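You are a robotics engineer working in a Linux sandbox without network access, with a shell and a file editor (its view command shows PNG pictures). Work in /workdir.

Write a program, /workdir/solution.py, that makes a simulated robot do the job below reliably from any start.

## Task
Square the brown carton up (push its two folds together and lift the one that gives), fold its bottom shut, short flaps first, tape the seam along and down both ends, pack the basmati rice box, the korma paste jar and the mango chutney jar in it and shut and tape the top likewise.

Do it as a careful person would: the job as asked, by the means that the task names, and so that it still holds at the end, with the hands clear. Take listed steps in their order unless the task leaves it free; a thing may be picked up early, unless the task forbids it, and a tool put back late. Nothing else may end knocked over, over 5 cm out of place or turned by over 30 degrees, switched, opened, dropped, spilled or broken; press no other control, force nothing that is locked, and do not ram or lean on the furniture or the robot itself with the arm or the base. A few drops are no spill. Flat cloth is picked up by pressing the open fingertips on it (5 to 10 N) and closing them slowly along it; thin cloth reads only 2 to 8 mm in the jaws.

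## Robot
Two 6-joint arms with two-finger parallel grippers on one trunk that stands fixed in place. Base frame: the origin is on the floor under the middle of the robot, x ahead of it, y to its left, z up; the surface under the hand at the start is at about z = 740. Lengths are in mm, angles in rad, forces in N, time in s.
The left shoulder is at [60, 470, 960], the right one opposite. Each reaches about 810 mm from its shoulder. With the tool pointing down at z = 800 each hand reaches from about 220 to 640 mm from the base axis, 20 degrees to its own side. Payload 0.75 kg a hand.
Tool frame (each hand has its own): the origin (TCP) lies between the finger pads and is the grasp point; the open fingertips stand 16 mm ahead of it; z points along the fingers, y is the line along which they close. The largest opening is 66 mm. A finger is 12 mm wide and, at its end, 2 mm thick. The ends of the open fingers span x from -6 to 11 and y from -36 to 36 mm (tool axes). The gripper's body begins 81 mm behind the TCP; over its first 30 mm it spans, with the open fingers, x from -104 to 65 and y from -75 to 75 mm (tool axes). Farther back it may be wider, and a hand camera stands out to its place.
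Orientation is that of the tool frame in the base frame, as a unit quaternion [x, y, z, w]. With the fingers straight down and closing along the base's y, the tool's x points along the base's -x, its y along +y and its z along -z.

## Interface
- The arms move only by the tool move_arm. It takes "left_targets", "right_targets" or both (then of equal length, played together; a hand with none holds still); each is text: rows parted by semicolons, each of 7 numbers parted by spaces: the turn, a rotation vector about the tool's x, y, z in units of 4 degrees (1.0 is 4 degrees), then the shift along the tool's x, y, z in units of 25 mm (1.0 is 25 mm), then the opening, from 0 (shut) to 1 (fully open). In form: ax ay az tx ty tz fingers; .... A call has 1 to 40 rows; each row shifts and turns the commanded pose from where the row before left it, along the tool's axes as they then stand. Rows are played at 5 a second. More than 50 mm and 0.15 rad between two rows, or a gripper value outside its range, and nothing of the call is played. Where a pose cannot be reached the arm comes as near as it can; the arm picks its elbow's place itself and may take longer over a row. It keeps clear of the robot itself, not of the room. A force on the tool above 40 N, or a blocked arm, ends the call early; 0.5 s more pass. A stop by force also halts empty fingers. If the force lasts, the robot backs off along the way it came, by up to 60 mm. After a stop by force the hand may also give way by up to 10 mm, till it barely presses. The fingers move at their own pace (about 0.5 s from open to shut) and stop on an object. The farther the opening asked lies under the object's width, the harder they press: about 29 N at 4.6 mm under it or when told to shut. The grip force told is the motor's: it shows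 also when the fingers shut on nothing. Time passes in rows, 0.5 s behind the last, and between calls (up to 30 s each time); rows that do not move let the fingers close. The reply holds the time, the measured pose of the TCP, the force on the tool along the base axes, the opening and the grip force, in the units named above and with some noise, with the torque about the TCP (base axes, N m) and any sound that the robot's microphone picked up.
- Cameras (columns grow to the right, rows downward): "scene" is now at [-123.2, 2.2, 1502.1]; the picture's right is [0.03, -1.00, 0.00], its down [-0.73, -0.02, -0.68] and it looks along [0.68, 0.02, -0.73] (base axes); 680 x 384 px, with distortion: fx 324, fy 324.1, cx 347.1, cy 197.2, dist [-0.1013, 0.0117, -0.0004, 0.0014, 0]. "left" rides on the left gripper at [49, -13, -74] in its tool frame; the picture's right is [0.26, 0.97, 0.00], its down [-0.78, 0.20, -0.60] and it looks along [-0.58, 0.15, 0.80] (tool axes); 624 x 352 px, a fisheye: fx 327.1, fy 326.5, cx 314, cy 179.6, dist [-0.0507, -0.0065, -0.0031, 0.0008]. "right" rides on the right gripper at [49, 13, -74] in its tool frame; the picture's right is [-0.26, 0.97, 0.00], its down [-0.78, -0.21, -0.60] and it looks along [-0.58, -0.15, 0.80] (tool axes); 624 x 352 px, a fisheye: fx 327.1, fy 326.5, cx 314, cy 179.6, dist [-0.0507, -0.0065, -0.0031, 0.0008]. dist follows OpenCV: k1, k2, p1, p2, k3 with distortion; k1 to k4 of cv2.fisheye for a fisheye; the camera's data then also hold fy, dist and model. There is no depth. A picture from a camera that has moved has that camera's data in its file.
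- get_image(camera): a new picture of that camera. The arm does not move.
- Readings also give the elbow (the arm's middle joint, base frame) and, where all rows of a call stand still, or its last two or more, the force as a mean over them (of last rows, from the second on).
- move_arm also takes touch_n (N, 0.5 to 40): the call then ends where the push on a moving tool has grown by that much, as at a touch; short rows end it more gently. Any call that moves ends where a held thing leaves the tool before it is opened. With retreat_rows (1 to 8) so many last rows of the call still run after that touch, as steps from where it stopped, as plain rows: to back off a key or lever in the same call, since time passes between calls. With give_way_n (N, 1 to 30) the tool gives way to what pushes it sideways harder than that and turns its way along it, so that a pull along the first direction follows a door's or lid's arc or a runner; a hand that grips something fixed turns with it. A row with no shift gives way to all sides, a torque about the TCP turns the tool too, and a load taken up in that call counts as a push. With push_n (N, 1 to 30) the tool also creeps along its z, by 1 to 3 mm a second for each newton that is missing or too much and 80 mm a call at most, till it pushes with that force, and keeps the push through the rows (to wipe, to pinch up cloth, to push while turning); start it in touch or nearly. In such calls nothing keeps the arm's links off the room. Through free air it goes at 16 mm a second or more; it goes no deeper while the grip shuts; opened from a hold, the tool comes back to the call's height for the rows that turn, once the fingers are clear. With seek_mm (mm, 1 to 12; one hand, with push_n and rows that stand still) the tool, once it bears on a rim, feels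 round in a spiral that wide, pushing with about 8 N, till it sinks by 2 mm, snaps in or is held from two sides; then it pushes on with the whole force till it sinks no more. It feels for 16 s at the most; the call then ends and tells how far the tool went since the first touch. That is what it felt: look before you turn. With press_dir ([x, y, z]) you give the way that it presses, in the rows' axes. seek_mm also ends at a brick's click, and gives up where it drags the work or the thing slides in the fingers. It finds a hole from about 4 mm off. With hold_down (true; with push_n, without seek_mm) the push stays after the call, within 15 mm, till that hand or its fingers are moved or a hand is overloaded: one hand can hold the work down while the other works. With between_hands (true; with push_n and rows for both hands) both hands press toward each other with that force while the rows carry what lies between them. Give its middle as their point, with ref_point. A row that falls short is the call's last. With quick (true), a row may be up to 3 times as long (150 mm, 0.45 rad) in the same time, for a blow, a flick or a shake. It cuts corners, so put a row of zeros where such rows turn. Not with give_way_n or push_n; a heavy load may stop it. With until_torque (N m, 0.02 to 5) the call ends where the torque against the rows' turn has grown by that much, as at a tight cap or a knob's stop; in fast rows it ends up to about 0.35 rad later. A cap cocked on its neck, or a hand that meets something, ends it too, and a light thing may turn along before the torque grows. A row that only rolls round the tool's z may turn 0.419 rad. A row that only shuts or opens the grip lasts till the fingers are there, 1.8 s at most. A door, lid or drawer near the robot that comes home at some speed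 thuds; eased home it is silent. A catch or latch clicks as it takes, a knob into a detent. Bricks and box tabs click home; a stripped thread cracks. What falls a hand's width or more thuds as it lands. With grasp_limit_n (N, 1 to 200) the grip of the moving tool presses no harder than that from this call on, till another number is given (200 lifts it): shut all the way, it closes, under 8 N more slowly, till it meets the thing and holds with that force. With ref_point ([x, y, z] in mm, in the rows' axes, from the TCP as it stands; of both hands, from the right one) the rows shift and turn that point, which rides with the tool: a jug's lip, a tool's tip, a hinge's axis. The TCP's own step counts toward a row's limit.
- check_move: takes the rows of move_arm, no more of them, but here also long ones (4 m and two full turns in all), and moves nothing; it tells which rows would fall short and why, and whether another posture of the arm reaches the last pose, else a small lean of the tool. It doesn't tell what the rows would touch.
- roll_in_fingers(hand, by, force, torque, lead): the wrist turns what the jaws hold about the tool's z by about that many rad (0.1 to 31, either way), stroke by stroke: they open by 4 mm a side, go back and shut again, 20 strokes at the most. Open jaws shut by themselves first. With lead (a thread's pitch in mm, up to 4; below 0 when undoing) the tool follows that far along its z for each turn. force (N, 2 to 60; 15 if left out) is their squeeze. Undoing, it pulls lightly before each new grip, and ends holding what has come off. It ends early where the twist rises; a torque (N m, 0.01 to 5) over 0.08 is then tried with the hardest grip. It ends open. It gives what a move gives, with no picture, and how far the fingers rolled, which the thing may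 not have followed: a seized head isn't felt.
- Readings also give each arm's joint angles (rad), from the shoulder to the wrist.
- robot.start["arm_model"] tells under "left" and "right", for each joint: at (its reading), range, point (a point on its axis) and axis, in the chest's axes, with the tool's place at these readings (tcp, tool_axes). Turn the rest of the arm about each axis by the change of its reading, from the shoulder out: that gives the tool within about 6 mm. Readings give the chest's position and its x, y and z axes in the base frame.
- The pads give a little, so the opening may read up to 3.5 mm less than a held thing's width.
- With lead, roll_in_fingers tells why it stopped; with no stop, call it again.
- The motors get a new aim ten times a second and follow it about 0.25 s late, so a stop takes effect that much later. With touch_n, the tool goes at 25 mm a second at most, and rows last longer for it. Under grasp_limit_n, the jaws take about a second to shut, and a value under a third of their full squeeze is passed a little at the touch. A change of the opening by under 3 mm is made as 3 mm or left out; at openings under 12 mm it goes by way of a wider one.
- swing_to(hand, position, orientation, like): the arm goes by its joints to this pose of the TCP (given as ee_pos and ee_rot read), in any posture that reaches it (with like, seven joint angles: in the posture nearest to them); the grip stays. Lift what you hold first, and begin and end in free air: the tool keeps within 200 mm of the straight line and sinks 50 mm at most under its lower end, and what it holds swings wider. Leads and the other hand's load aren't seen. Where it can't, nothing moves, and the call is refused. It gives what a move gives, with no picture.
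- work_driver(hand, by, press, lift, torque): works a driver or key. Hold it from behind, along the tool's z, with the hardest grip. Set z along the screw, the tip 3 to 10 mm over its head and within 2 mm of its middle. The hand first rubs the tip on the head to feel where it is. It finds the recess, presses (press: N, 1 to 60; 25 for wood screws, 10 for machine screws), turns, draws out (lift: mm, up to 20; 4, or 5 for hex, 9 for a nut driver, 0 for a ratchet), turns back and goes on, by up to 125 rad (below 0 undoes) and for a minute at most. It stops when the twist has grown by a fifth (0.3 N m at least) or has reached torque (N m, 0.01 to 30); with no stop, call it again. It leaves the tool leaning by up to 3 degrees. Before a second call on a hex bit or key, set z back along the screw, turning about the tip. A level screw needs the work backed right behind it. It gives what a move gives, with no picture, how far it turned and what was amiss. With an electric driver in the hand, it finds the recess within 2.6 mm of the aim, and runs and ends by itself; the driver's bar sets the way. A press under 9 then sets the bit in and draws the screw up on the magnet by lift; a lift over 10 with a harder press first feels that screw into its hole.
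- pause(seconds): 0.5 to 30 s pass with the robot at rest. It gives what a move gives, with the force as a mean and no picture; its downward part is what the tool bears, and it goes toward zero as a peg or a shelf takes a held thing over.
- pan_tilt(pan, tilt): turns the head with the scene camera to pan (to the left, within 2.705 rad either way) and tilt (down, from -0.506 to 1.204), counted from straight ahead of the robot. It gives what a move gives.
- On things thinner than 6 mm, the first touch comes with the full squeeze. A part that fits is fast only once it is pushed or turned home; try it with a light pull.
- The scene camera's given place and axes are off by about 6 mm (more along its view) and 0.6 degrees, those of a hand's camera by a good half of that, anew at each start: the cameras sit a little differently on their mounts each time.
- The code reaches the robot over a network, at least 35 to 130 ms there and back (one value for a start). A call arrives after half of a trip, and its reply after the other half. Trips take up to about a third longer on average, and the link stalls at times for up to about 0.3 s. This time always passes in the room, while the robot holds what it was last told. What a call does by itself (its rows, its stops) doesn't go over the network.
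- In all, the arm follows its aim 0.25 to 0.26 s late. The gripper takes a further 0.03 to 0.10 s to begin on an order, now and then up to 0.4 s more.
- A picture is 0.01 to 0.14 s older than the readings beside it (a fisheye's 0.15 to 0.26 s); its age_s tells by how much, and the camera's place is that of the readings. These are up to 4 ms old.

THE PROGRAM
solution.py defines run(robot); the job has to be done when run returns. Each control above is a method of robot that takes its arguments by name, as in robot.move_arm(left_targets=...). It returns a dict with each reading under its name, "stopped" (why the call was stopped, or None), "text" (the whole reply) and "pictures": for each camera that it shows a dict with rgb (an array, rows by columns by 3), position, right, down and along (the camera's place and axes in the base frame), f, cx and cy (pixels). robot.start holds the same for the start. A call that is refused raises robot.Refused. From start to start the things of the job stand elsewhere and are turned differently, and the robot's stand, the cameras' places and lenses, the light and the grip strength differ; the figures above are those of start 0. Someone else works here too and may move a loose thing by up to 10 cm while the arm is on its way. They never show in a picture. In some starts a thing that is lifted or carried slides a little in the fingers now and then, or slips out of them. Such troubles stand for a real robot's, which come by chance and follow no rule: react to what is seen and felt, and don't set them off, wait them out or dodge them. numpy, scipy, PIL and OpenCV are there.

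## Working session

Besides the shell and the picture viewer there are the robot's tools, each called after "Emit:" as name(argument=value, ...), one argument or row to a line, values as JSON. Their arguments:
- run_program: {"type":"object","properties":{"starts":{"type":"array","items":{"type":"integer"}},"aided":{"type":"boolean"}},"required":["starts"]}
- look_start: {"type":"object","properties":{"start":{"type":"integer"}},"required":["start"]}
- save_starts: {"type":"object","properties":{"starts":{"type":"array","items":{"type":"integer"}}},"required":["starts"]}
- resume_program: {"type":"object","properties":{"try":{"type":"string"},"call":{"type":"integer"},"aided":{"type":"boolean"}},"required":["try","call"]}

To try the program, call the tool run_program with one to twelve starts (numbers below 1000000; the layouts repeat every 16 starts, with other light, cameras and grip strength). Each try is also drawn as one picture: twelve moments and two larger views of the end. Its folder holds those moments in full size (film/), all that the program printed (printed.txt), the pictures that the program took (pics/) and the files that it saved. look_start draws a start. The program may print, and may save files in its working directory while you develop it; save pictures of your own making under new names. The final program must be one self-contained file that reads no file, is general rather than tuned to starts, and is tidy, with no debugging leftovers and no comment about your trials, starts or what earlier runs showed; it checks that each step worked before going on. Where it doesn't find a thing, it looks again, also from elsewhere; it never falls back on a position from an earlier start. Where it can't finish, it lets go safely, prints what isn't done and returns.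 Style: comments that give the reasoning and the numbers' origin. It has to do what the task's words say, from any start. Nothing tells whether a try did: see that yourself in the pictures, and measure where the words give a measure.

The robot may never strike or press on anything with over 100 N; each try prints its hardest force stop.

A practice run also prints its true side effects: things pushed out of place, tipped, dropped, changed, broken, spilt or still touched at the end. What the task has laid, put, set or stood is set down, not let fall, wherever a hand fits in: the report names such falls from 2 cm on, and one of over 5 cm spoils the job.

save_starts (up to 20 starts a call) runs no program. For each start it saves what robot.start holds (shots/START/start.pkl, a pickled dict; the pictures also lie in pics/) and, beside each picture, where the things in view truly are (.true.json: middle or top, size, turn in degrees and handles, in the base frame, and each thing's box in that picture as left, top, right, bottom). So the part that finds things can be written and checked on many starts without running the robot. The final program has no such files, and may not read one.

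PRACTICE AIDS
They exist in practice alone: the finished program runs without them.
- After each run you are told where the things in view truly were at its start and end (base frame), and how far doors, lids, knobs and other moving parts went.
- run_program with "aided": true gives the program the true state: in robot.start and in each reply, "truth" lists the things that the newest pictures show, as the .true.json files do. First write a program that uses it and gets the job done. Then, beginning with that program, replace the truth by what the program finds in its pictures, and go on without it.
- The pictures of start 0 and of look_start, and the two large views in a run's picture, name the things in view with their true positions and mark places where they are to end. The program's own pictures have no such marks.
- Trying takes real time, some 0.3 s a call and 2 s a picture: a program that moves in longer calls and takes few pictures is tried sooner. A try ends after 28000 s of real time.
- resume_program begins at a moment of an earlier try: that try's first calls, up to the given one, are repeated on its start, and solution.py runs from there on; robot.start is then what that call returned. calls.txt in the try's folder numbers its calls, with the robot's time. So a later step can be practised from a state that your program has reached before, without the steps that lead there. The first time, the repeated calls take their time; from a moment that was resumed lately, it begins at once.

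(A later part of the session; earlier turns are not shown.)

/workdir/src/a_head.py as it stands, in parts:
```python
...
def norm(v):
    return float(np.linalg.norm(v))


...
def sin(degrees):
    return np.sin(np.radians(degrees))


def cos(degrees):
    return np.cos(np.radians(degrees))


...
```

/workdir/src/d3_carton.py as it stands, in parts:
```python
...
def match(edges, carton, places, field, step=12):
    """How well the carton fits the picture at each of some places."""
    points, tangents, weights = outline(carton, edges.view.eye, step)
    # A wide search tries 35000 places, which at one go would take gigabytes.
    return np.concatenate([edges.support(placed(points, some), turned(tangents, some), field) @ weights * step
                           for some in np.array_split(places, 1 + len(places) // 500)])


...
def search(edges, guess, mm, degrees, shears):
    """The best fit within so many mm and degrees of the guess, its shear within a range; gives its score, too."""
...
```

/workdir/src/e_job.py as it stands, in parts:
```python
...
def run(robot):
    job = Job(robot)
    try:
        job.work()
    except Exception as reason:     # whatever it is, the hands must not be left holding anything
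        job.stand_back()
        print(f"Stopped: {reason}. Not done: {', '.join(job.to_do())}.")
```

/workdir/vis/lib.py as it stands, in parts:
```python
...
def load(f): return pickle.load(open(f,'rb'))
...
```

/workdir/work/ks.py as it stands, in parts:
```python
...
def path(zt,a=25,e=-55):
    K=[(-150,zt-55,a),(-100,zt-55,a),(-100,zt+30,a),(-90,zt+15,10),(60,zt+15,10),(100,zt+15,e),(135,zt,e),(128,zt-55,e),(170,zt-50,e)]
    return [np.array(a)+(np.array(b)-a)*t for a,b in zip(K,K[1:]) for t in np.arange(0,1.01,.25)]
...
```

```bash
cd /workdir && W=200 ./sl 162 15 16 171; echo; W=200 ./sl 153 10 11 171; echo; W=170 ./sl 158 2 4 171; W=170 ./sl 158 16 19 171; sed -n 617,706p src/e_job.py
```

```text
== 15 tip_over @287 t=593 real 764
 [289] l [168 69 1011] e[0 4 -6] F[0 8 -1] | r [357 -250 1011] e[-3 -3 -6] F[-8 -4 -1] | (354,-59) 61 lw=89 rbf=94
 [290] l [195 -39 863] e[-1 2 -3] F[-1 -1 4] | r [448 -183 862] e[0 -2 -4] F[3 0 3] | (354,-59) 61 lw=89 rbf=94
 [291] carton_by_hands 0.3s: bottom up [353. -56.5] psi 61.6 sh 90 flaps [90 90 90 90 0 0 0 0] | err [2.1 1.2] 0.6 true sh 89 [92 94 90 90 0 0 1 0] tilt 0
 [292] l [209 -58 857] e[-21 1 -9] F[-8 17 3] | r [427 -182 851] e[14 -20 -15] F[18 1 -4] | (350,-66) 63 ftf=2 lw=89 rbf=94
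 [293] l [265 8 936] e[-1 2 -15] F[3 -13 -2] | r [447 -99 942] e[-3 -3 -9] F[-14 -8 -3] | (403,18) 62 lw=89 rbf=93
 [294] l [270 11 896] e[-3 -4 5] F[0 -4 8] | r [449 -98 895] e[-1 2 4] F[2 1 10] | (412,25) 58 t3 btf=3 ftf=27 lw=89 rbf=93
 [295] l [258 37 898] e[20 0 5] F[12 -14 6] | r [455 -93 897] e[-30 30 4] F[-19 -4 8] | (415,32) 58 ftf=26 ltf=-39 lw=89 rbf=93 rtf=-7
 [296] l [197 138 963] e[0 0 -7] F[1 -8 -1] | r [399 -191 957] e[-1 1 -13] F[11 5 0] | (453,29) 50 ftf=11 ltf=-15 lw=89 rbf=93
 [297] l [299 470 1052] e[103 331 82] F[2 0 -4] | 
 [298] r [302 -469 1056] e[-98 -277 86] F[7 -1 3] | 
-- @298
 carton score 384.62
 [299] carton 0.5s: on its side [445.5 32.3] psi 50.2 sh 90 flaps [90 90 90 90 0 0 0 0] | err [7.6 -1.6] 0.3 true sh 89 [92 93 90 90 -15 0 11 1] tilt 0
== 16 set_upright @298 t=621 real 792
 [300] r [342 -94 996] e[-1 -3 -4] F[1 0 4] w65.6 | (453,29) 50 ftf=11 ltf=-15 lw=89 rbf=93
 [301] r [346 -89 909] e[0 -1 -3] F[2 1 4] w65.6 | (452,29) 50 ftf=11 ltf=-15 lw=89 rbf=93
 [302] carton_by_hands 0.3s: on its side [445.5 32.3] psi 50.2 sh 90 flaps [90 90 90 90 0 0 0 0] | err [7.5 -1.9] 0.3 true sh 89 [92 93 90 90 -15 0 11 1] tilt 0
 [303] r [374 -56 893] e[-3 -5 -7] F[-6 -5 2] w65.6 | (452,29) 50 ftf=11 ltf=-15 lw=89 rbf=93
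 [304] r [375 -52 897] e[-2 -2 -3] F[-6 -6 4] w14.8 | (458,35) 49 ftf=3 ltf=-15 lw=89 rbf=93
set_upright: the right hand cannot reach [403. -18. 1005.]
!! [304] the right hand cannot reach [403. -18. 1005.] :: within_reach:196 < pose:2268 < set_upright:2280
 [306] l [298 470 1053] e[-2 0 -7] F[5 0 -3] | (458,35) 49 ftf=3 ltf=-15 lw=89 rbf=93
 [307] r [374 -53 896] e[-1 -1 -4] F[1 1 2] w32.9 | (458,35) 49 ftf=8 ltf=-15 lw=89 rbf=93
 [308] r [373 -54 1019] e[-1 -2 -21] F[0 0 -5] w32.9 | (458,34) 49 ftf=8 ltf=-15 lw=89 rbf=93
 [309] l [298 470 1053] e[-2 0 -7] F[2 -1 -3] | 
 [310] r [302 -468 1056] e[-72 -416 16] F[7 1 2] w32.9 | 
-- @310
 carton score 357.23
 [311] carton 1.2s: on its side [451.1 38.2] psi 49.8 sh 90 flaps [90 90 90 90 0 0 0 0] | err [7.7 -1.4] 0.9 true sh 89 [92 93 90 90 -15 0 8 1] tilt 0

== 10 fold_short_bottom @189 t=330 real 412
 [191] l [285 154 1022] e[-1 5 -6] F[-5 8 -4] w51.8 | r [271 -243 1023] e[-3 -2 -5] F[-4 -4 -3] w52.6 | (345,-47) 1 lw=42
 [192] l [348 59 1020] e[-1 0 -8] F[-10 13 -6] w51.8 | r [350 -162 1020] e[0 -2 -8] F[-7 -8 -3] w52.6 | (345,-47) 1 lw=42
 [193] carton_by_hands 0.8s: bottom up [350.1 -50.6] psi 0.5 sh 42 flaps [0 0 0 0 0 0 0 0] | err [-3.6 5.3] -0.7 true sh 42 [0 0 0 -1 -1 0 2 0] tilt 0
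 [194] l [349 59 972] e[-1 0 -11] F[6 -9 3] w51.8 | r [349 -161 979] e[0 0 -4] F[0 0 3] w52.6 | (345,-47) 1 lw=42
 [195] l [349 60 971] e[-1 1 -12] F[0 1 -1] w2.2 | r [349 -161 978] e[0 0 -5] F[3 2 6] w2.5 | (345,-47) 2 lw=42
 [196] l [341 54 988] e[-11 -6 -13] F[4 -9 4] w2.5 | r [359 -167 993] e[7 -7 -8] F[1 -1 -1] w2.9 | (348,-54) 5 t1 lbf=2 lw=135
 [197] l [300 46 983] e[-2 0 -18] F[10 -15 3] w2.2 | r [408 -149 993] e[0 -3 -8] F[-8 -8 -5] w2.5 | (352,-50) 30 t1 lbf=3 lw=116
 [198] l [261 7 971] e[-4 -1 -3] F[2 -6 11] w2.2 | r [453 -108 978] e[2 1 -2] F[7 8 12] w2.5 | (354,-48) 61 ftf=7 lbf=2
 [199] carton_by_hands 0.5s: bottom up [352.5 -50.4] psi 60.0 sh 87 flaps [0 0 0 0 0 0 0 0] | err [0.7 -2.9] -0.6 true sh 90 [2 0 0 -1 -1 0 7 0] tilt 0
 [200] l [263 9 971] e[-9 -3 -2] F[1 -6 12] w2.5 | r [453 -110 978] e[-2 1 -2] F[7 7 13] w2.5 | (355,-49) 59 lbf=2 lw=92
 [201] carton_by_hands 0.6s: bottom up [353.8 -50.6] psi 58.6 sh 89 flaps [0 0 0 0 0 0 0 0] | err [-0. -2.4] -0.5 true sh 92 [2 0 0 -1 -1 0 0 1] tilt 0
 [202] l [264 9 971] e[-14 -5 2] F[-2 -2 16] w2.5 | r [453 -110 978] e[6 -7 -2] F[8 4 14] w2.5 | (355,-48) 59 lbf=4 lw=92
 [203] r [397 -71 966] e[9 -10 -6] F[-9 -11 -1] w50.0 | (355,-51) 59 lbf=3 lw=92 rbf=62
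 [204] r [397 -64 952] e[7 -6 -4] F[-10 -12 0] w47.2 | (355,-50) 59 lbf=3 lw=91 rbf=76
 [205] l [263 7 963] e[-1 -1 -5] F[-2 4 2] w39.2 | r [397 -65 952] e[0 0 -4] F[-8 -8 1] w46.8 | (355,-50) 59 lw=91 rbf=76
 [206] l [263 7 1025] e[-1 0 -12] F[-5 12 -5] w39.2 | (355,-50) 59 lw=91 rbf=76
 [207] l [177 139 1030] e[0 0 -7] F[2 -8 3] | (355,-50) 59 lw=91 rbf=76
 [208] l [213 34 990] e[-1 -1 -2] F[0 -2 5] | (355,-50) 59 lw=91 rbf=76
 [209] l [288 -12 965] e[-14 0 -3] F[-7 10 3] | (366,-62) 59 ftf=2 lbf=39 lw=87 rbf=78
 [210] l [303 -21 926] e[-1 -1 2] F[2 -4 9] | r [397 -74 913] e[-7 8 -8] F[10 13 6] | (366,-64) 58 ftf=2 lbf=97 lw=89 rbf=95
 >>[211] stopped in row 13 (left hand): the force on the tool passed its limit at 40 N (the readings are from after the stop); the commanded pose is now the measured one
 [211] l [304 6 899] e[50 0 16] F[-4 7 0] | r [402 -56 902] e[-53 59 19] F[5 7 2] | (372,-43) 59 lbf=144 lw=92 rbf=103
fold_short_bottom: stopped in row 13 (left hand): the force on the tool passed its limit at 40 N (the readings are from after the stop); the commanded pose is now the measured one
!! [211] stopped in row 13 (left hand): the force on the tool passed its limit at 40 N (the readings are from after the stop); the commanded pose is now the measured one :: play:291 < glide:305 < fold
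 [213] l [304 7 1036] e[0 1 -4] F[-6 10 -6] | (372,-43) 60 lbf=82 lw=92 rbf=103
 [214] r [405 -60 1029] e[3 -4 -11] F[2 3 -5] | (373,-48) 59 lbf=82 lw=91 rbf=59
 [215] l [301 470 1057] e[-3 464 17] F[7 0 5] | 
 [216] r [301 -469 1056] e[-101 -414 16] F[6 1 4] | 
-- @216
 carton score 992.51
 [217] carton 13.9s: bottom up [372.3 -50.4] psi 59.1 sh 90 flaps [84 56 0 0 0 0 0 0] | err [-0.2 -2.2] -0.1 true sh 91 [82 59 0 1 -1 0 0 0] tilt 0
== 11 fold_long_bottom @216 t=396 real 508
 [218] l [335 146 1024] e[-3 5 -8] F[-4 5 -1] | r [264 -241 1029] e[0 -1 -3] F[1 0 4] | (373,-48) 59 lbf=82 lw=91 rbf=59
 [219] l [407 57 987] e[-1 0 -4] F[2 -1 4] | r [335 -158 987] e[-1 -1 -4] F[1 0 4] | (373,-48) 59 lbf=82 lw=91 rbf=59
 [220] carton_by_hands 0.3s: bottom up [372.3 -51. ] psi 59.3 sh 90 flaps [84 56 0 0 0 0 0 0] | err [-0.9 -2.9] -0.1 true sh 91 [82 59 0 1 -1 0 0 0] tilt 0
 >>[221] stopped in row 14 (left hand): the arm was blocked; the commanded pose is now the measured one
 [221] l [439 52 979] e[77 73 52] F[4 -2 1] | r [385 -115 982] e[2 -35 56] F[5 2 4] | (410,-33) 59 bbf=2 fbf=8 lbf=82 lw=88 rbf=59
fold_long_bottom: stopped in row 14 (left hand): the arm was blocked; the commanded pose is now the measured one
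!! [221] stopped in row 14 (left hand): the arm was blocked; the commanded pose is now the measured one :: play:291 < glide:305 < fold_long_bottom:1921
 [223] l [436 52 1028] e[-3 -1 -12] F[1 -1 -6] | (410,-33) 59 fbf=8 lbf=82 lw=88 rbf=59
 [224] r [385 -117 1028] e[-1 -2 -12] F[2 1 -6] | (392,-76) 53 t25 lbf=82 lw=88 rbf=59
 [225] l [302 469 1057] e[-137 417 17] F[8 0 2] | 
 [226] r [301 -469 1056] e[-84 -354 16] F[7 0 3] | 
-- @226
 carton score 336.61
 [227] carton 2.1s: bottom up [550.3 108.9] psi 92.4 sh 90 flaps [84 64 0 64 0 0 0 0] | err [-413.9 99.7] -42.3 true on its side sh 88 [81 59 0 1 -1 0 -1 1] tilt 30 EYE-OFF

== 2 make_room @39 t=86 real 174
 [42] room 0.1s: 
 [43] l [317 105 982] e[-2 2 -5] F[-6 8 -2] w66.0 | (445,-105) 0 lw=2
 [44] l [319 104 843] e[0 1 -2] F[1 0 3] w66.0 | (445,-105) 0 lw=2
 [45] good_under_hand 0.1s: k [317.1 102.2 -0.9] -45 err [4.1 -0.8] 0 z 773 tilt 0
 [46] l [318 104 841] e[1 2 -4] F[-1 0 3] w66.0 | (445,-105) -0 lw=2
 [47] l [317 103 810] e[0 2 -2] F[0 0 4] w66.0 | (445,-105) -0 lw=2
 [48] l [318 103 797] e[0 2 -2] F[1 -2 4] w66.0 | (445,-105) -0 lw=2
 [49] l [317 102 797] e[0 1 -2] F[0 0 10] w47.3 | (445,-105) -0 lw=2
 [50] l [314 107 895] e[-3 5 -20] F[1 0 -7] w43.5 | (445,-105) -0 lw=2
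 [51] l [370 221 901] e[-2 1 -14] F[9 -8 -4] w43.5 | (445,-105) 0 
 [52] l [370 221 869] e[-2 1 -2] F[1 0 2] w43.5 | (445,-105) 0 
 [53] l [370 222 822] e[-2 2 -4] F[2 -1 2] w43.4 | (445,-105) 0 
 [54] l [370 222 805] e[-2 2 -4] F[0 -1 3] w43.4 | (445,-105) 0 
 [55] l [370 222 803] e[-2 2 -3] F[0 0 5] w43.4 | (445,-105) 0 
 [56] l [371 221 802] e[-1 1 1] F[-2 2 10] w43.4 | (445,-105) 0 
 [57] l [373 220 802] e[1 0 4] F[-6 5 19] w43.4 | (445,-105) 0 
 [58] l [371 221 795] e[-1 1 -3] F[-1 1 4] w54.4 | (445,-105) 0 
 [59] l [368 224 900] e[-5 4 -15] F[0 0 -7] w54.4 | (445,-105) 0 
 [60] l [302 469 1056] e[-71 249 141] F[7 0 3] w54.4 | 
-- @60
 carton score 636.60
 [61] carton 0.3s: lying [444.9 -110.5] psi -0.8 sh 2 flaps [0 0 0 0 0 0 0 0] | err [-5.6 -0.1] -0.8 true sh 2 [0 0 0 0 0 0 0 0] tilt 0
 rice box score 0.87
 korma jar score 0.97
 mango jar score 0.96
 [62] goods 0.3s: r [490.2 145. 0. ] -49 err [6.2 -1. ] -1 z 773 tilt 0 | k [377. 223. 0.] 0 err [9. 1.] 0 z 773 tilt 0 | m [628. 134. 0.] 0 err [9. -4.] 0 z 773 tilt 0
== 3 make_room @60 t=116 real 208
 [63] room 0.1s: 
 [64] l [486 145 980] e[-4 0 -7] F[-14 10 -4] w66.0 | (445,-105) 0 lw=2
 [65] l [489 145 843] e[-1 0 -2] F[-1 1 3] w66.0 | (445,-105) 0 lw=2
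 [66] good_under_hand 0.4s: r [489.5 143.1 -4.2] -50 err [5.5 -2.9] -2 z 773 tilt 0
 [67] l [488 146 838] e[-2 3 -7] F[-11 9 0] w66.0 | (445,-105) 0 lw=2
 [68] l [490 144 806] e[-1 2 -4] F[2 -1 3] w66.0 | (445,-105) 0 lw=2
 [69] l [490 144 791] e[-1 1 -4] F[1 -2 4] w66.0 | (445,-105) 0 lw=2
 [70] l [490 144 791] e[-1 1 -4] F[5 -2 5] w42.2 | (445,-105) 0 lw=2
 [71] l [486 148 885] e[-5 5 -30] F[2 -2 -9] w42.2 | (445,-105) 0 lw=2
 [72] l [503 169 889] e[-5 5 -26] F[0 1 -8] w42.2 | (445,-105) -0 lw=2
 [73] l [506 167 859] e[-2 3 -6] F[2 0 2] w42.2 | (445,-105) -0 lw=2
 [74] l [505 167 814] e[-3 3 -7] F[1 0 1] w42.2 | (445,-105) -0 lw=2
 [75] l [505 167 800] e[-3 3 -6] F[1 -1 2] w42.2 | (445,-105) -0 lw=2
 [76] l [505 168 795] e[-3 4 -7] F[-2 1 1] w42.2 | (445,-105) -0 lw=2
 [77] l [505 168 792] e[-3 4 -7] F[-2 1 2] w42.2 | (445,-105) -0 lw=2
 [78] l [506 167 791] e[-2 3 -4] F[-2 0 6] w42.2 | (445,-105) -0 lw=2
 [79] l [502 170 784] e[-4 3 -10] F[7 -5 0] w53.0 | (445,-105) -0 lw=2
 [80] l [503 170 890] e[-3 3 -25] F[2 0 -6] w53.0 | (445,-105) -0 lw=2
 [81] l [302 470 1057] e[-203 303 142] F[7 1 3] w53.0 | 
-- @81
 carton score 615.58
 [82] carton 0.3s: lying [444.9 -110.5] psi -0.8 sh 2 flaps [0 0 0 0 0 0 0 0] | err [-5.6 -0.1] -0.8 true sh 2 [0 0 0 0 0 0 0 0] tilt 0
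 rice box score 0.90
 korma jar score 0.97
 mango jar score 0.96
 [83] goods 0.3s: r [507.8 168.5 0. ] -45 err [5.8 -2.5] -1 z 773 tilt 0 | k [377. 223. 0.] 0 err [9. 1.] 0 z 773 tilt 0 | m [629. 134. 0.] 0 err [10. -4.] 0 z 773 tilt 0
== 4 make_room @81 t=150 real 239
 [84] room 0.1s: 
 [85] l [621 138 974] e[-2 0 -12] F[-12 7 -1] w66.0 | (445,-105) -0 lw=2
 [86] l [619 140 833] e[-4 2 -11] F[-14 9 0] w66.0 | (445,-105) -0 lw=2
 [87] good_under_hand 0.1s: m [624.4 135. -0.5] -24 err [5.4 -3. ] 0 z 773 tilt 0
 [88] l [620 139 833] e[-3 4 -11] F[-16 9 0] w66.0 | (445,-105) -0 lw=2
 [89] l [621 138 812] e[-2 2 -5] F[3 -1 4] w66.0 | (445,-105) -0 lw=2
 [90] l [621 138 799] e[-2 3 -7] F[-4 3 4] w66.0 | (445,-105) -0 lw=2
 [91] l [621 137 799] e[-2 1 -7] F[6 -3 6] w46.6 | (445,-105) -0 lw=2
 [92] l [618 140 880] e[-5 4 -35] F[17 -10 -5] w44.0 | (445,-105) -0 lw=2
 [93] l [293 197 905] e[1 1 -10] F[8 -5 -5] w44.0 | (445,-105) 0 lw=2
 [94] l [291 198 873] e[-1 2 -1] F[1 0 2] w44.0 | (445,-105) 0 lw=2
 [95] l [292 197 829] e[0 1 0] F[1 -1 3] w44.0 | (445,-105) 0 lw=2
 [96] l [291 198 808] e[-1 2 -1] F[2 -1 2] w44.0 | (445,-105) 0 lw=2
 [97] l [291 197 804] e[-1 1 -1] F[2 0 3] w44.0 | (445,-105) 0 lw=2
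 [98] l [291 197 803] e[-1 1 3] F[-1 4 16] w44.0 | (445,-105) 0 lw=2
 [99] l [291 196 803] e[-1 0 6] F[-4 6 24] w44.0 | (445,-105) 0 lw=2
 [100] l [291 197 796] e[-1 1 -1] F[-1 1 3] w55.1 | (445,-105) 0 lw=2
 [101] l [289 200 904] e[-3 4 -11] F[0 0 -6] w55.1 | (445,-105) 0 lw=2
 [102] l [299 469 1052] e[8 273 137] F[1 -1 -5] w55.1 | 
-- @102
 carton score 617.04
 [103] carton 0.3s: lying [444.8 -110.5] psi -0.9 sh 2 flaps [0 0 0 0 0 0 0 0] | err [-5.6 -0.2] -0.9 true sh 2 [0 0 0 0 0 0 0 0] tilt 0
 rice box score 0.89
 korma jar score 0.97
 mango jar score 0.89
 [104] goods 0.3s: r [507. 169.2 0. ] -45 err [5. -1.8] -1 z 773 tilt 0 | k [377. 223. 0.] 0 err [9. 1.] 0 z 773 tilt 0 | m [294. 194. 0.] 0 err [7. 0.] 0 z 773 tilt 0
 tape gun score 0.78
 [105] gun 0.3s: [449.3 -524. ] 10 err [-4.7 -3. ] -0
== 16 pack @300 t=660 real 831
 [303] l [504 169 977] e[-4 1 -10] F[-13 8 -2] w66.0 | (355,-47) 58 ftf=-38 ltf=-36 rtf=-36
 [304] l [505 170 842] e[-3 1 -3] F[2 -2 4] w66.0 | (355,-47) 58 ftf=-38
 [305] good_under_hand 0.4s: r [508.4 166.4 -5.6] -45 err [6.4 -3.6] -1 z 773 tilt 0
 [306] l [507 168 838] e[-4 3 -7] F[-12 9 0] w66.0 | (355,-47) 58 ftf=-38
 [307] l [510 166 806] e[-2 1 -4] F[3 -1 3] w66.0 | (355,-47) 58 ftf=-38
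 [308] l [510 166 790] e[-1 1 -4] F[0 -1 4] w66.0 | (355,-47) 58 ftf=-38
 >>[309] heard: crack
 [309] l [509 165 790] e[-2 0 -5] F[-4 3 4] w41.5 | (355,-47) 58 ftf=-38
 [310] l [510 166 962] e[-1 1 -29] F[3 -2 -8] w41.5 | (355,-47) 58 ftf=-38 ltf=-36 rtf=-36
 [311] l [511 165 986] e[-1 0 -29] F[4 -2 -9] w41.5 | (355,-47) 58 ftf=-38 ltf=-36 rtf=-36
 [312] l [310 -18 1001] e[-2 2 -14] F[0 3 -3] w41.5 | (354,-47) 58 btf=-38 ftf=-38 ltf=-36 lw=89 rtf=-36
 [313] carton_by_hands 0.3s: upright [354.4 -46.2] psi 57.3 sh 90 flaps [90 90 90 90 -35 -35 -36 -36] | err [0.3 0.4] -0.2 true sh 89 [91 92 90 90 -36 -36 -38 -38] tilt 0
 [314] l [310 -17 861] e[-3 3 -10] F[-5 10 -1] w41.5 | (354,-47) 58 btf=-38 ftf=-38 ltf=-36 lw=89 rtf=-36
 [315] l [311 -18 820] e[-2 2 -7] F[1 -3 1] w41.5 | (354,-47) 58 btf=-38 ftf=-38 ltf=-36 lw=89 rtf=-36
 [316] l [310 -17 806] e[-2 3 -7] F[2 -2 2] w41.5 | (354,-47) 58 btf=-38 ftf=-38 ltf=-36 lw=89 rtf=-36
 [317] l [310 -17 802] e[-2 3 -7] F[0 -1 2] w41.5 | (354,-47) 58 btf=-38 ftf=-38 ltf=-36 lw=89 rtf=-36
 [318] l [310 -17 798] e[-2 3 -6] F[0 -1 2] w41.5 | (354,-47) 58 btf=-38 ftf=-38 ltf=-36 lw=89 rtf=-36
 [319] l [311 -18 798] e[-2 2 -3] F[0 0 5] w41.5 | (354,-47) 58 btf=-38 ftf=-38 ltf=-36 lw=89 rtf=-36
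 [320] l [309 -15 793] e[-1 2 -8] F[3 -5 2] w52.4 | (354,-47) 58 btf=-38 ftf=-38 ltf=-36 lw=89 rtf=-36
 [321] l [310 -17 989] e[-1 1 -26] F[1 -3 -5] w52.4 | (354,-46) 57 btf=-38 ftf=-38 ltf=-36 lw=89 rtf=-36
 [322] l [302 469 1057] e[-9 487 42] F[7 -1 2] w52.4 | 
-- @322
 carton score 1012.82
 [323] carton 0.2s: upright [354.4 -46.2] psi 56.9 sh 90 flaps [90 90 90 90 -35 -35 -36 -36] | err [-0.2 -0. ] -0.1 true sh 89 [90 91 90 90 -36 -36 -38 -38] tilt 1
 korma jar score 0.98
 mango jar score 0.92
 [324] goods 0.1s: k [374. 231. 0.] 0 err [9. 1.] 0 z 773 tilt 0 | m [295. 195. 0.] 0 err [8. 1.] 0 z 773 tilt 0
== 17 pack @322 t=705 real 872
 [325] l [369 235 981] e[-5 4 -6] F[-7 5 -2] w66.0 | (354,-46) 57 ftf=-38 ltf=-36 lw=89
 [326] l [373 232 843] e[-1 1 -2] F[1 -1 5] w66.0 | (354,-46) 57 ftf=-38 ltf=-36 lw=89
 [327] good_under_hand 0.1s: k [370.8 229.2 -1.6] -26 err [5.8 -0.8] 0 z 773 tilt 0
 [328] l [371 230 843] e[0 2 -2] F[2 -1 4] w66.0 | (354,-46) 57 ftf=-38 ltf=-36 lw=89
 [329] l [370 230 811] e[-1 1 -1] F[2 -2 5] w66.0 | (354,-46) 57 ftf=-38 ltf=-36 lw=89
 [330] l [371 229 797] e[-1 1 0] F[1 -1 4] w66.0 | (354,-46) 57 ftf=-38 ltf=-36 lw=89
 [331] l [371 229 797] e[-1 1 0] F[3 -3 11] w47.8 | (354,-46) 57 ftf=-38 ltf=-36 lw=89
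 [332] l [371 230 999] e[0 2 -16] F[2 -2 -7] w43.4 | (354,-46) 57 ftf=-38 ltf=-36 lw=89
 [333] l [357 -72 1002] e[-3 2 -13] F[-9 14 -5] w43.4 | (354,-46) 57 btf=-38 ftf=-38 ltf=-36 lw=89 rtf=-36
 [334] carton_by_hands 0.2s: upright [355.1 -47.9] psi 56.9 sh 90 flaps [90 90 90 90 -35 -35 -36 -36] | err [-1.4 -0.7] -0.4 true sh 89 [90 91 90 90 -36 -36 -38 -38] tilt
 [335] l [358 -71 867] e[-3 3 -12] F[-11 19 -4] w43.4 | (354,-46) 57 btf=-38 ftf=-38 ltf=-36 lw=89 rtf=-36
 [336] l [328 -64 824] e[3 5 -10] F[-7 17 0] w43.4 | (348,-46) 55 btf=-38 ftf=-38 ltf=-36 lw=89 rtf=-36
 [337] l [329 -67 820] e[3 2 -4] F[4 -5 4] w43.4 | (348,-46) 55 btf=-38 ftf=-38 ltf=-36 lw=89 rtf=-36
 [338] l [329 -67 819] e[4 2 -1] F[4 -4 7] w43.4 | (348,-46) 55 btf=-38 ftf=-38 ltf=-36 lw=89 rtf=-36
 [339] l [330 -68 816] e[5 1 1] F[2 -3 8] w43.4 | (348,-46) 55 btf=-38 ftf=-38 ltf=-36 lw=89 rtf=-36
 [340] l [331 -68 815] e[6 1 3] F[4 -5 9] w43.4 | (348,-46) 55 btf=-38 ftf=-38 ltf=-36 lw=89 rtf=-36
 [341] l [332 -69 813] e[6 0 6] F[2 0 10] w43.4 | (348,-46) 55 btf=-38 ftf=-38 ltf=-36 lw=89 rtf=-36
 [342] l [332 -68 807] e[6 1 4] F[3 -3 11] w43.4 | (345,-44) 55 btf=-38 ftf=-38 ltf=-36 lw=89 rtf=-36
 [343] l [332 -68 807] e[7 1 8] F[2 -2 14] w43.4 | (345,-44) 55 btf=-38 ftf=-38 ltf=-36 lw=89 rtf=-36
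 [344] l [329 -70 800] e[-3 -1 1] F[-3 3 8] w54.1 | (344,-40) 55 btf=-43 ftf=-38 ltf=-36 lw=89 rtf=-36
 [345] l [332 -67 986] e[1 1 -29] F[1 -3 -6] w54.4 | (342,-37) 55 btf=-38 ftf=-38 ltf=-36 lw=89 rtf=-36
 [346] l [302 469 1057] e[-29 537 42] F[7 -1 3] w54.4 | 
-- @346
 carton score 966.32
 [347] carton 0.3s: upright [342.9 -36.6] psi 54.5 sh 90 flaps [90 90 90 90 -35 -35 -36 -36] | err [0.1 -0.2] -0.6 true sh 89 [90 90 90 90 -36 -36 -38 -38] tilt 1
 mango jar score 0.94
 [348] goods 0.1s: m [296. 195. 0.] 0 err [9. 1.] 0 z 773 tilt 0
== 18 pack @346 t=746 real 924
 [349] l [293 199 982] e[-3 4 -5] F[-5 6 -2] w66.0 | (343,-37) 55 btf=-38 ftf=-38 ltf=-36 lw=89
 [350] l [295 195 843] e[-1 0 -2] F[1 -1 3] w66.0 | (343,-37) 55 ftf=-38 ltf=-36 lw=89
 [351] good_under_hand 0.1s: m [292. 193.8 -0.9] -38 err [5. -0.2] 0 z 773 tilt 0
 [352] l [293 195 842] e[0 1 -3] F[2 -1 3] w66.0 | (343,-37) 55 ftf=-38 ltf=-36 lw=89
 [353] l [292 195 811] e[-1 1 -1] F[1 -1 4] w66.0 | (343,-37) 55 ftf=-38 ltf=-36 lw=89
 [354] l [297 196 799] e[4 2 1] F[1 2 9] w66.0 | (343,-37) 55 ftf=-49 ltf=-36 lw=89
 [355] l [297 196 797] e[9 4 2] F[4 1 8] w66.0 | (343,-37) 55 ftf=-51 ltf=-36 lw=89
 [356] l [295 194 797] e[7 2 2] F[6 -2 13] w47.1 | (343,-37) 55 ftf=-50 ltf=-36 lw=89
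 [357] l [288 193 1000] e[0 1 -15] F[1 -1 -8] w43.7 | (343,-37) 55 btf=-38 ftf=-38 ltf=-36 lw=89
 [358] l [390 -37 1003] e[0 3 -12] F[-10 14 -6] w43.7 | (343,-37) 55 btf=-38 ftf=-38 ltf=-36 lw=89 rtf=-36
 [359] carton_by_hands 0.3s: upright [342.8 -36.9] psi 54.9 sh 90 flaps [90 90 90 90 -35 -35 -36 -36] | err [-0.1 0.1] -0.0 true sh 89 [90 90 90 90 -36 -36 -38 -38] tilt 
 [360] l [388 -37 868] e[-1 4 -12] F[-12 18 -3] w43.7 | (343,-37) 55 btf=-38 ftf=-38 lw=89 rtf=-36
 [361] l [354 5 811] e[0 7 -23] F[12 -18 -5] w43.5 | (343,-37) 55 btf=-38 ftf=-38 ltf=-36 lw=89
 [362] l [354 6 811] e[0 7 -23] F[13 -18 -5] w43.5 | (343,-37) 55 btf=-38 ftf=-38 ltf=-36 lw=89
 [363] l [354 5 810] e[0 6 -20] F[11 -15 -4] w43.5 | (343,-37) 55 btf=-38 ftf=-38 ltf=-36 lw=89
 [364] l [354 5 809] e[1 6 -17] F[10 -14 -3] w43.5 | (343,-37) 55 btf=-38 ftf=-38 ltf=-36 lw=89
 [365] l [354 5 808] e[1 6 -14] F[11 -14 1] w43.5 | (343,-37) 55 btf=-38 ftf=-38 ltf=-36 lw=89
 [366] l [354 4 808] e[1 6 -10] F[8 -11 5] w43.5 | (343,-37) 55 btf=-38 ftf=-38 ltf=-36 lw=89
 [367] l [356 3 807] e[2 4 -7] F[9 -12 5] w43.5 | (343,-37) 55 btf=-38 ftf=-38 ltf=-36 lw=89
 [368] l [356 2 806] e[3 4 -4] F[3 -4 4] w43.5 | (343,-37) 55 btf=-38 ftf=-38 ltf=-36 lw=89
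 [369] l [357 5 803] e[1 2 -7] F[8 -12 2] w54.2 | (343,-37) 55 btf=-38 ftf=-38 ltf=-36 lw=89
 [370] l [357 4 991] e[1 1 -24] F[2 -3 -4] w54.6 | (343,-37) 55 btf=-38 ftf=-38 ltf=-36 lw=89 rtf=-36
 [371] l [302 469 1056] e[-54 467 41] F[8 0 2] w54.6 | 
-- @371
 carton score 900.68
 [372] carton 0.3s: upright [342.8 -36.9] psi 54.7 sh 90 flaps [90 90 90 90 -35 -35 -36 -36] | err [0. -0.4] -0.4 true sh 89 [90 90 90 90 -36 -36 -38 -38] tilt 1
 [373] goods 0.0s: 
== 19 fold_top @371 t=788 real 986
 [374] l [164 193 965] e[0 0 0] F[0 -2 4] | r [404 -214 960] e[-3 -3 -5] F[-8 -5 -1] | (343,-37) 55 btf=-38 ftf=-38 ltf=-36 lw=89 rtf=-36
 [375] l [201 91 896] e[-1 1 -2] F[1 -2 5] | r [494 -149 890] e[-2 -4 -7] F[-8 -6 1] | (343,-37) 55 btf=-38 ftf=-38 ltf=-36 lw=89 rtf=-36
 [376] carton_by_hands 0.3s: upright [343.9 -37.1] psi 54.5 sh 90 flaps [90 90 90 90 -35 -35 -36 -36] | err [-1.3 0.6] -0.5 true sh 89 [90 90 90 90 -36 -36 -38 -38] tilt 
 [377] l [297 27 889] e[-7 3 -6] F[-6 10 3] | r [402 -82 878] e[12 -13 -17] F[15 7 0] | (343,-37) 55 btf=-38 ftf=-38 ltf=55 lw=89 rtf=64
 [378] l [308 16 855] e[-1 2 -2] F[-2 3 6] | r [396 -77 856] e[7 -7 -1] F[2 -2 8] | (343,-37) 55 btf=-38 ftf=-38 ltf=92 lw=89
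 [379] l [306 20 840] e[2 2 -2] F[-2 7 2] | r [414 -84 811] e[-26 23 0] F[-16 -7 9] | (346,-37) 56 ftf=-38 ltf=110 lw=89 rtf=150
 [381] r [395 -81 861] e[-4 -3 -23] F[3 1 -6] | (346,-37) 56 btf=-38 ftf=-38 ltf=110 lw=89
 [382] r [327 -160 953] e[-1 0 -12] F[8 8 0] | (346,-37) 56 btf=-38 ftf=-38 ltf=110 lw=89
 [383] r [302 -469 1056] e[-25 -309 91] F[7 0 2] | 
 [384] r [208 -269 962] e[0 -3 -3] F[5 2 1] | (346,-37) 56 btf=-38 ftf=-38 ltf=110 lw=89
 [385] r [272 -179 898] e[-1 -1 -2] F[0 0 4] | (346,-37) 56 btf=-38 ftf=-38 ltf=110 lw=89
 [386] r [350 -69 859] e[-1 -2 7] F[-5 -9 19] | (347,-34) 57 ftf=-38 ltf=110 lw=89 rtf=93
 [387] l [251 115 955] e[-1 1 -10] F[5 -9 0] | (348,-34) 57 ftf=-38
 [388] l [302 469 1056] e[50 355 91] F[7 0 3] | 
 [389] l [336 185 964] e[-1 1 -1] F[1 0 4] | (348,-34) 57 ftf=-38
 [390] l [412 105 897] e[-1 1 -3] F[0 -1 4] | (348,-34) 57 ftf=-38
 [391] l [345 -3 860] e[11 3 7] F[-1 6 16] | (348,-34) 57 lw=89
 [392] l [341 11 908] e[-4 3 -24] F[0 -2 -7] | r [337 -84 911] e[-4 -3 -21] F[1 1 -5] | (348,-34) 57 btf=53 ftf=47 ltf=87 lw=89
 [393] l [287 103 953] e[0 1 -12] F[6 -8 0] | r [275 -171 956] e[-1 0 -9] F[7 6 -1] | (348,-34) 57 btf=53 ftf=47 ltf=87 lw=89
 [394] l [300 469 1053] e[14 368 88] F[3 0 -4] | 
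 [395] r [299 -469 1052] e[22 -298 87] F[1 0 -5] | 
-- @395
 carton score 760.92
 [396] carton 1.1s: upright [350. -33.5] psi 58.0 sh 90 flaps [90 90 90 90 -27 89 48 52]
 [397] goods 0.0s: 
 [398] tape_on 0.0s: (0, 0, 0)

    def let_crease_set(self):
        """Let go at once, a short flap would spring up to 83 degrees and jam the long ones; held, it sets 7 more."""
        self.arms.call("pause", seconds=30)

    def catch_up(self, frame):
        """A stiff crease holds the soft right arm back, and a fingertip that bears down on a steep flap jams."""
        arms = self.arms
        newton = overreach("right", arms.aim["right"].p, frame.u)
        goal = arms.aim["right"].p - self.FOLD_IN[-1][-1] * newton
        for _ in range(5):
            # This far behind its goal, the fingertip has the flap at 45 degrees.
            if frame.u @ (goal - arms.measured("right").p) < 14:
                return
            arms.shift({"right": 1.5 * newton}, rest=1)
        raise Setback("the right flap does not fold")

    def fold_short_bottom(self):
        """Let go, the squared carton springs back by some 10 degrees, and then its short flaps jam on the long ones.

        So the left hand presses it on the table, while the outer one of the right fingers pushes
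        the right flap far enough in to keep it square.
        """
        begun = max(self.carton.flaps[:2]) > 50
        if begun:
            self.slide_home(25, 8)
        else:
            self.square()
        arms, frame, high = self.arms, self.carton.frame, HINGE[BOTTOM_UP] + 120
        aside = frame.local(arms.aim["right"].p)[1]

        def way(hand, *stages, **more):
            return [on_short_flap(hand, frame, BOTTOM_UP, *stage, **more) for stage in stages]

        def by_outer_finger(*stages):
            poses = []
            for jaws, *stage in stages:
                pose, = way("right", stage, gap=3, aside=np.interp(stage[0], (40, 95), (aside, 0)) * frame.w)
                inward = pose.axes[:, 1] * np.sign(pose.axes[:, 1] @ frame.u)
                poses.append(pose.shifted(jaws / 2 * inward).gripping(jaws / OPENING))
            return poses

        if begun:
            arms.come({h: way(h, (0, 64, 20), gap=48)[0] for h in HANDS}, high)
            arms.glide({h: way(h, *self.FOLD_IN) for h in HANDS}, step=7)
            self.catch_up(frame)
            arms.glide({h: way(h, *self.FOLD_DOWN) for h in HANDS}, step=7, spin=4)
        else:
            arms.shift({"left": Z * (arms.measured("left").p[2] - 2 - arms.aim["left"].p[2])
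                        + overreach("left", arms.aim["left"].p, -3 * frame.u),
                        "right": overreach("right", arms.aim["right"].p, 3 * frame.u)}, step=6, rest=1)
            self.expect(shear=85, flaps=(20, 36, 0, 0, 0, 0, 0, 0))
            # The jaws turn late, or the flap's edge would wedge itself against the inner finger.
            arms.glide({"right": by_outer_finger((14, 8, 56, 2, 3, -90), (32, 20, 58, 8, 4.5, -90),
                                                 (50, 40, 58, 15, 4.5, -95), (50, 55, 57, 20, 3.5, -105))},
                       step=7, spin=4, rest=1)
            self.catch_up(frame)
            # From under a steeper flap, the flap's spring would squeeze the light carton out once it is let go.
            arms.glide({"right": by_outer_finger((48, 72, 57, 20, 2, -118))}, step=7, spin=4, rest=1)
            arms.let_go({"left": 0.6, "right": 48 / OPENING})
            arms.glide({"left": arms.raised("left", high)}, step=14)
            arms.come({"left": way("left", (0, 64, 20), gap=48)[0]}, high)
            arms.glide({"left": way("left", *self.FOLD_IN)}, step=7, rest=1)
            arms.glide({"left": way("left", *self.FOLD_DOWN, (100, 57, 20)),
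                        "right": by_outer_finger((44, 82, 57, 20, 1, -125), (30, 95, 57, 20), (0, 100, 57, 20))},
                       step=7, spin=4, rest=2)
        self.expect(shear=90, flaps=(86, 86, 0, 0, 0, 0, 0, 0))
        arms.glide({h: way(h, *self.CREASE) for h in HANDS}, step=7, spin=4)
        self.let_crease_set()
        arms.glide({h: way(h, *self.BACK_OUT) for h in HANDS}, step=8, spin=4)
        arms.leave(HANDS, high)

    def fold_long_bottom(self):
        """Both at once, so that the light carton stays; a flap that is folded already is pressed down first to hold it."""
        self.slide_home(25, 8)
        arms, frame = self.arms, self.carton.frame
        begun = [hand for hand, angle in zip(("right", "left"), self.carton.flaps[2:4]) if angle >= 25]
        arms.come(both(lambda h, s: on_long_flap(h, frame, BOTTOM_UP, 0, gap=30)), HINGE[BOTTOM_UP] + 115)
        self.confirm()
        self.expect(flaps=(90, 90, 48, 48, 0, 0, 0, 0))
        for hands, last in ((begun, 112), ([hand for hand in HANDS if hand not in begun], 100)):
            if hands:
                arms.glide({h: [on_long_flap(h, frame, BOTTOM_UP, a) for a in (0, 20, 40, 60, 75, 90, last)] for h in hands},
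                           step=7, rest=5)
        arms.glide(both(lambda h, s: on_long_flap(h, frame, BOTTOM_UP, 50, up=30)), step=10)
        arms.leave(HANDS, HINGE[BOTTOM_UP] + 105)

    def splay(self):
        """Bends the top flaps outward, short ones first, so that the gripper can reach down between them."""
        self.slide_home()
```

```bash
cd /workdir && grep -n "FOLD_IN =\|FOLD_DOWN =\|CREASE =\|BACK_OUT =" -B2 src/e_job.py | cut -c1-220; grep -n "def carton_by_hands" -A12 src/d4_eyes.py; python3 - <<'E'
import glob,re,numpy as np,pickle,os
rows=[];G=[];W=[]
for f in sorted(glob.glob('/workdir/runs/1[5-7][0-9]_*/log.txt')):
    t=open(f).read(); run=f.split('/')[3]
    for blk in re.split(r'\n(?=== )',t):
        if 'fold_short_bottom @' in blk[:40]:
            L=blk.split('\n'); fr=[re.search(r'bottom up \[ ?(\S+) +(\S+) ?\] psi (\S+)',l) for l in L if 'carton_by_hands' in l]
            mv=[l for l in L if re.match(r' +\[\d+\] [lr] \[',l)]
            k=[i for i,l in enumerate(mv) if re.search(r'lbf=1[2-5]\d',l)]
            if fr and fr[-1] and k:
                c=np.array([float(fr[-1][1]),float(fr[-1][2])]); ps=np.radians(float(fr[-1][3])); u=np.array([-np.sin(ps),np.cos(ps)])
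                m=re.search(r'\((-?\d+),(-?\d+)\)',mv[k[0]-1])
                F=[np.linalg.norm(np.array(x.split(),float)) for x in re.findall(r'F\[([^\]]*)\]',mv[k[0]])]
                a=re.search(r'rbf=(\d+)',mv[k[0]])
                if m: rows.append((round(float((np.array([float(m[1]),float(m[2])])-c)@u)),round(F[0]),round(F[-1]),int(a[1]) if a else 90))
        if 'set_upright @' in blk[:40]:
            mv=[l for l in blk.split('\n') if re.match(r' +\[\d+\] r \[',l)]
            w=[float(re.search(r' w([\d.]+)',l)[1]) for l in mv]; w=[x for x in w if x<30]
            if w: W.append(round(w[0]))
    g=[]
    for p in glob.glob(os.path.dirname(f)+'/p/3[0-4]*s.pkl'):
        r=pickle.load(open(p,'rb'))[2]
        if 38<r.get('left_width',0)<50 and r['left_grip_force']>10: g.append(r['left_grip_force']); break
    if g: G.append((g[0],run.split('start')[1]))
print(sorted(rows)); print(sorted(W)); print(sorted(G)[:4],sorted(G)[-12:],len(G))
E
grep -l "crack" runs/1*/log.txt
```

```text
611-
612-    # A fingertip's way round a short flap: the flap's angle, the radius, the hand's lean, the push in N.
613:    FOLD_IN = ((20, 64, 20, 3), (40, 62, 20, 4), (55, 60, 20, 3.5))
614:    FOLD_DOWN = ((75, 59, 20, 1), (95, 58, 20))
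615:    CREASE = ((120, 55, 14), (145, 50, 6), (165, 46, 0, -1), (190, 46, 0, -2))
616:    BACK_OUT = ((150, 46, 4), (115, 50, 12), (65, 52, 15))
67:    def carton_by_hands(self, guess, mm=0):
68-        """The carton while the hands hide part of it."""
69-        return located(Edges(self.view()), guess, mm, 12)[1]
70-
71-    def carton_under_hand(self, hand, carton):
72-        """The carton's frame as that hand's own camera sees it, which is the right one to aim that hand by.
73-
74-        From over the seam it sees mostly lengthwise edges, so only the offset across them is sure.
75-        """
76-        frame = carton.frame
77-        return Frame(frame.at(0, offset_in(self.view(hand, 0.3), carton) @ frame.w, 0), frame.psi)
78-
79-    def goods(self, names, last):
[(-17, 8, 9, 103), (-17, 31, 22, 150), (-16, 29, 20, 158), (-16, 32, 19, 150), (-15, 33, 17, 159), (-10, 31, 22, 158), (-10, 32, 17, 154), (-9, 30, 18, 159), (-9, 30, 22, 150), (-9, 31, 19, 149), (-7, 32, 18, 154), (-7, 32, 20, 150), (-7, 33, 20, 149), (-7, 33, 21, 154), (-6, 31, 17, 154), (-6, 31, 18, 154), (-6, 31, 19, 150), (-6, 31, 20, 150), (-6, 32, 18, 155), (-5, 30, 17, 149), (-5, 30, 21, 153), (-5, 31, 22, 153), (-4, 30, 20, 154), (-4, 31, 16, 154), (-4, 31, 19, 154), (-4, 31, 19, 154), (-4, 31, 23, 149), (-4, 32, 18, 149), (-4, 32, 23, 149), (-3, 29, 16, 150), (-3, 30, 19, 153), (-3, 31, 22, 149), (-3, 32, 16, 155), (-3, 32, 21, 150), (-3, 32, 23, 153), (-2, 29, 18, 154), (-2, 29, 24, 150), (-2, 31, 20, 154), (-2, 31, 21, 153), (-1, 29, 20, 155), (-1, 30, 20, 150), (-1, 31, 20, 153), (0, 29, 22, 149), (0, 33, 18, 150), (1, 29, 21, 154), (1, 31, 23, 149), (2, 30, 22, 150), (2, 31, 19, 151), (2, 32, 16, 150), (2, 32, 19, 154), (3, 31, 22, 149), (4, 31, 17, 149), (4, 32, 18, 150), (5, 29, 22, 149),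 (6, 31, 22, 149), (8, 30, 21, 149), (9, 30, 21, 149), (10, 31, 22, 150), (10, 31, 24, 150), (17, 31, 19, 150), (20, 32, 19, 150), (21, 29, 22, 150), (21, 32, 22, 149)]
[15, 15, 16, 16, 16, 16, 16, 16, 16, 16, 16, 16, 16, 16, 16, 16, 16, 16, 16, 16, 16, 16, 17, 17, 17, 17, 17, 17, 18, 18, 18, 18, 18, 18, 18, 18, 18, 19, 19, 19, 19, 20, 20]
[(21.8, '161'), (22.4, '155'), (22.8, '132'), (22.9, '110')] [(32.3, '131'), (32.5, '160'), (32.6, '158'), (32.7, '108'), (32.8, '111'), (32.8, '149'), (32.8, '154'), (32.8, '159'), (32.9, '115'), (33.0, '105'), (33.0, '130'), (33.1, '157')] 27
runs/171_start158/log.txt
```

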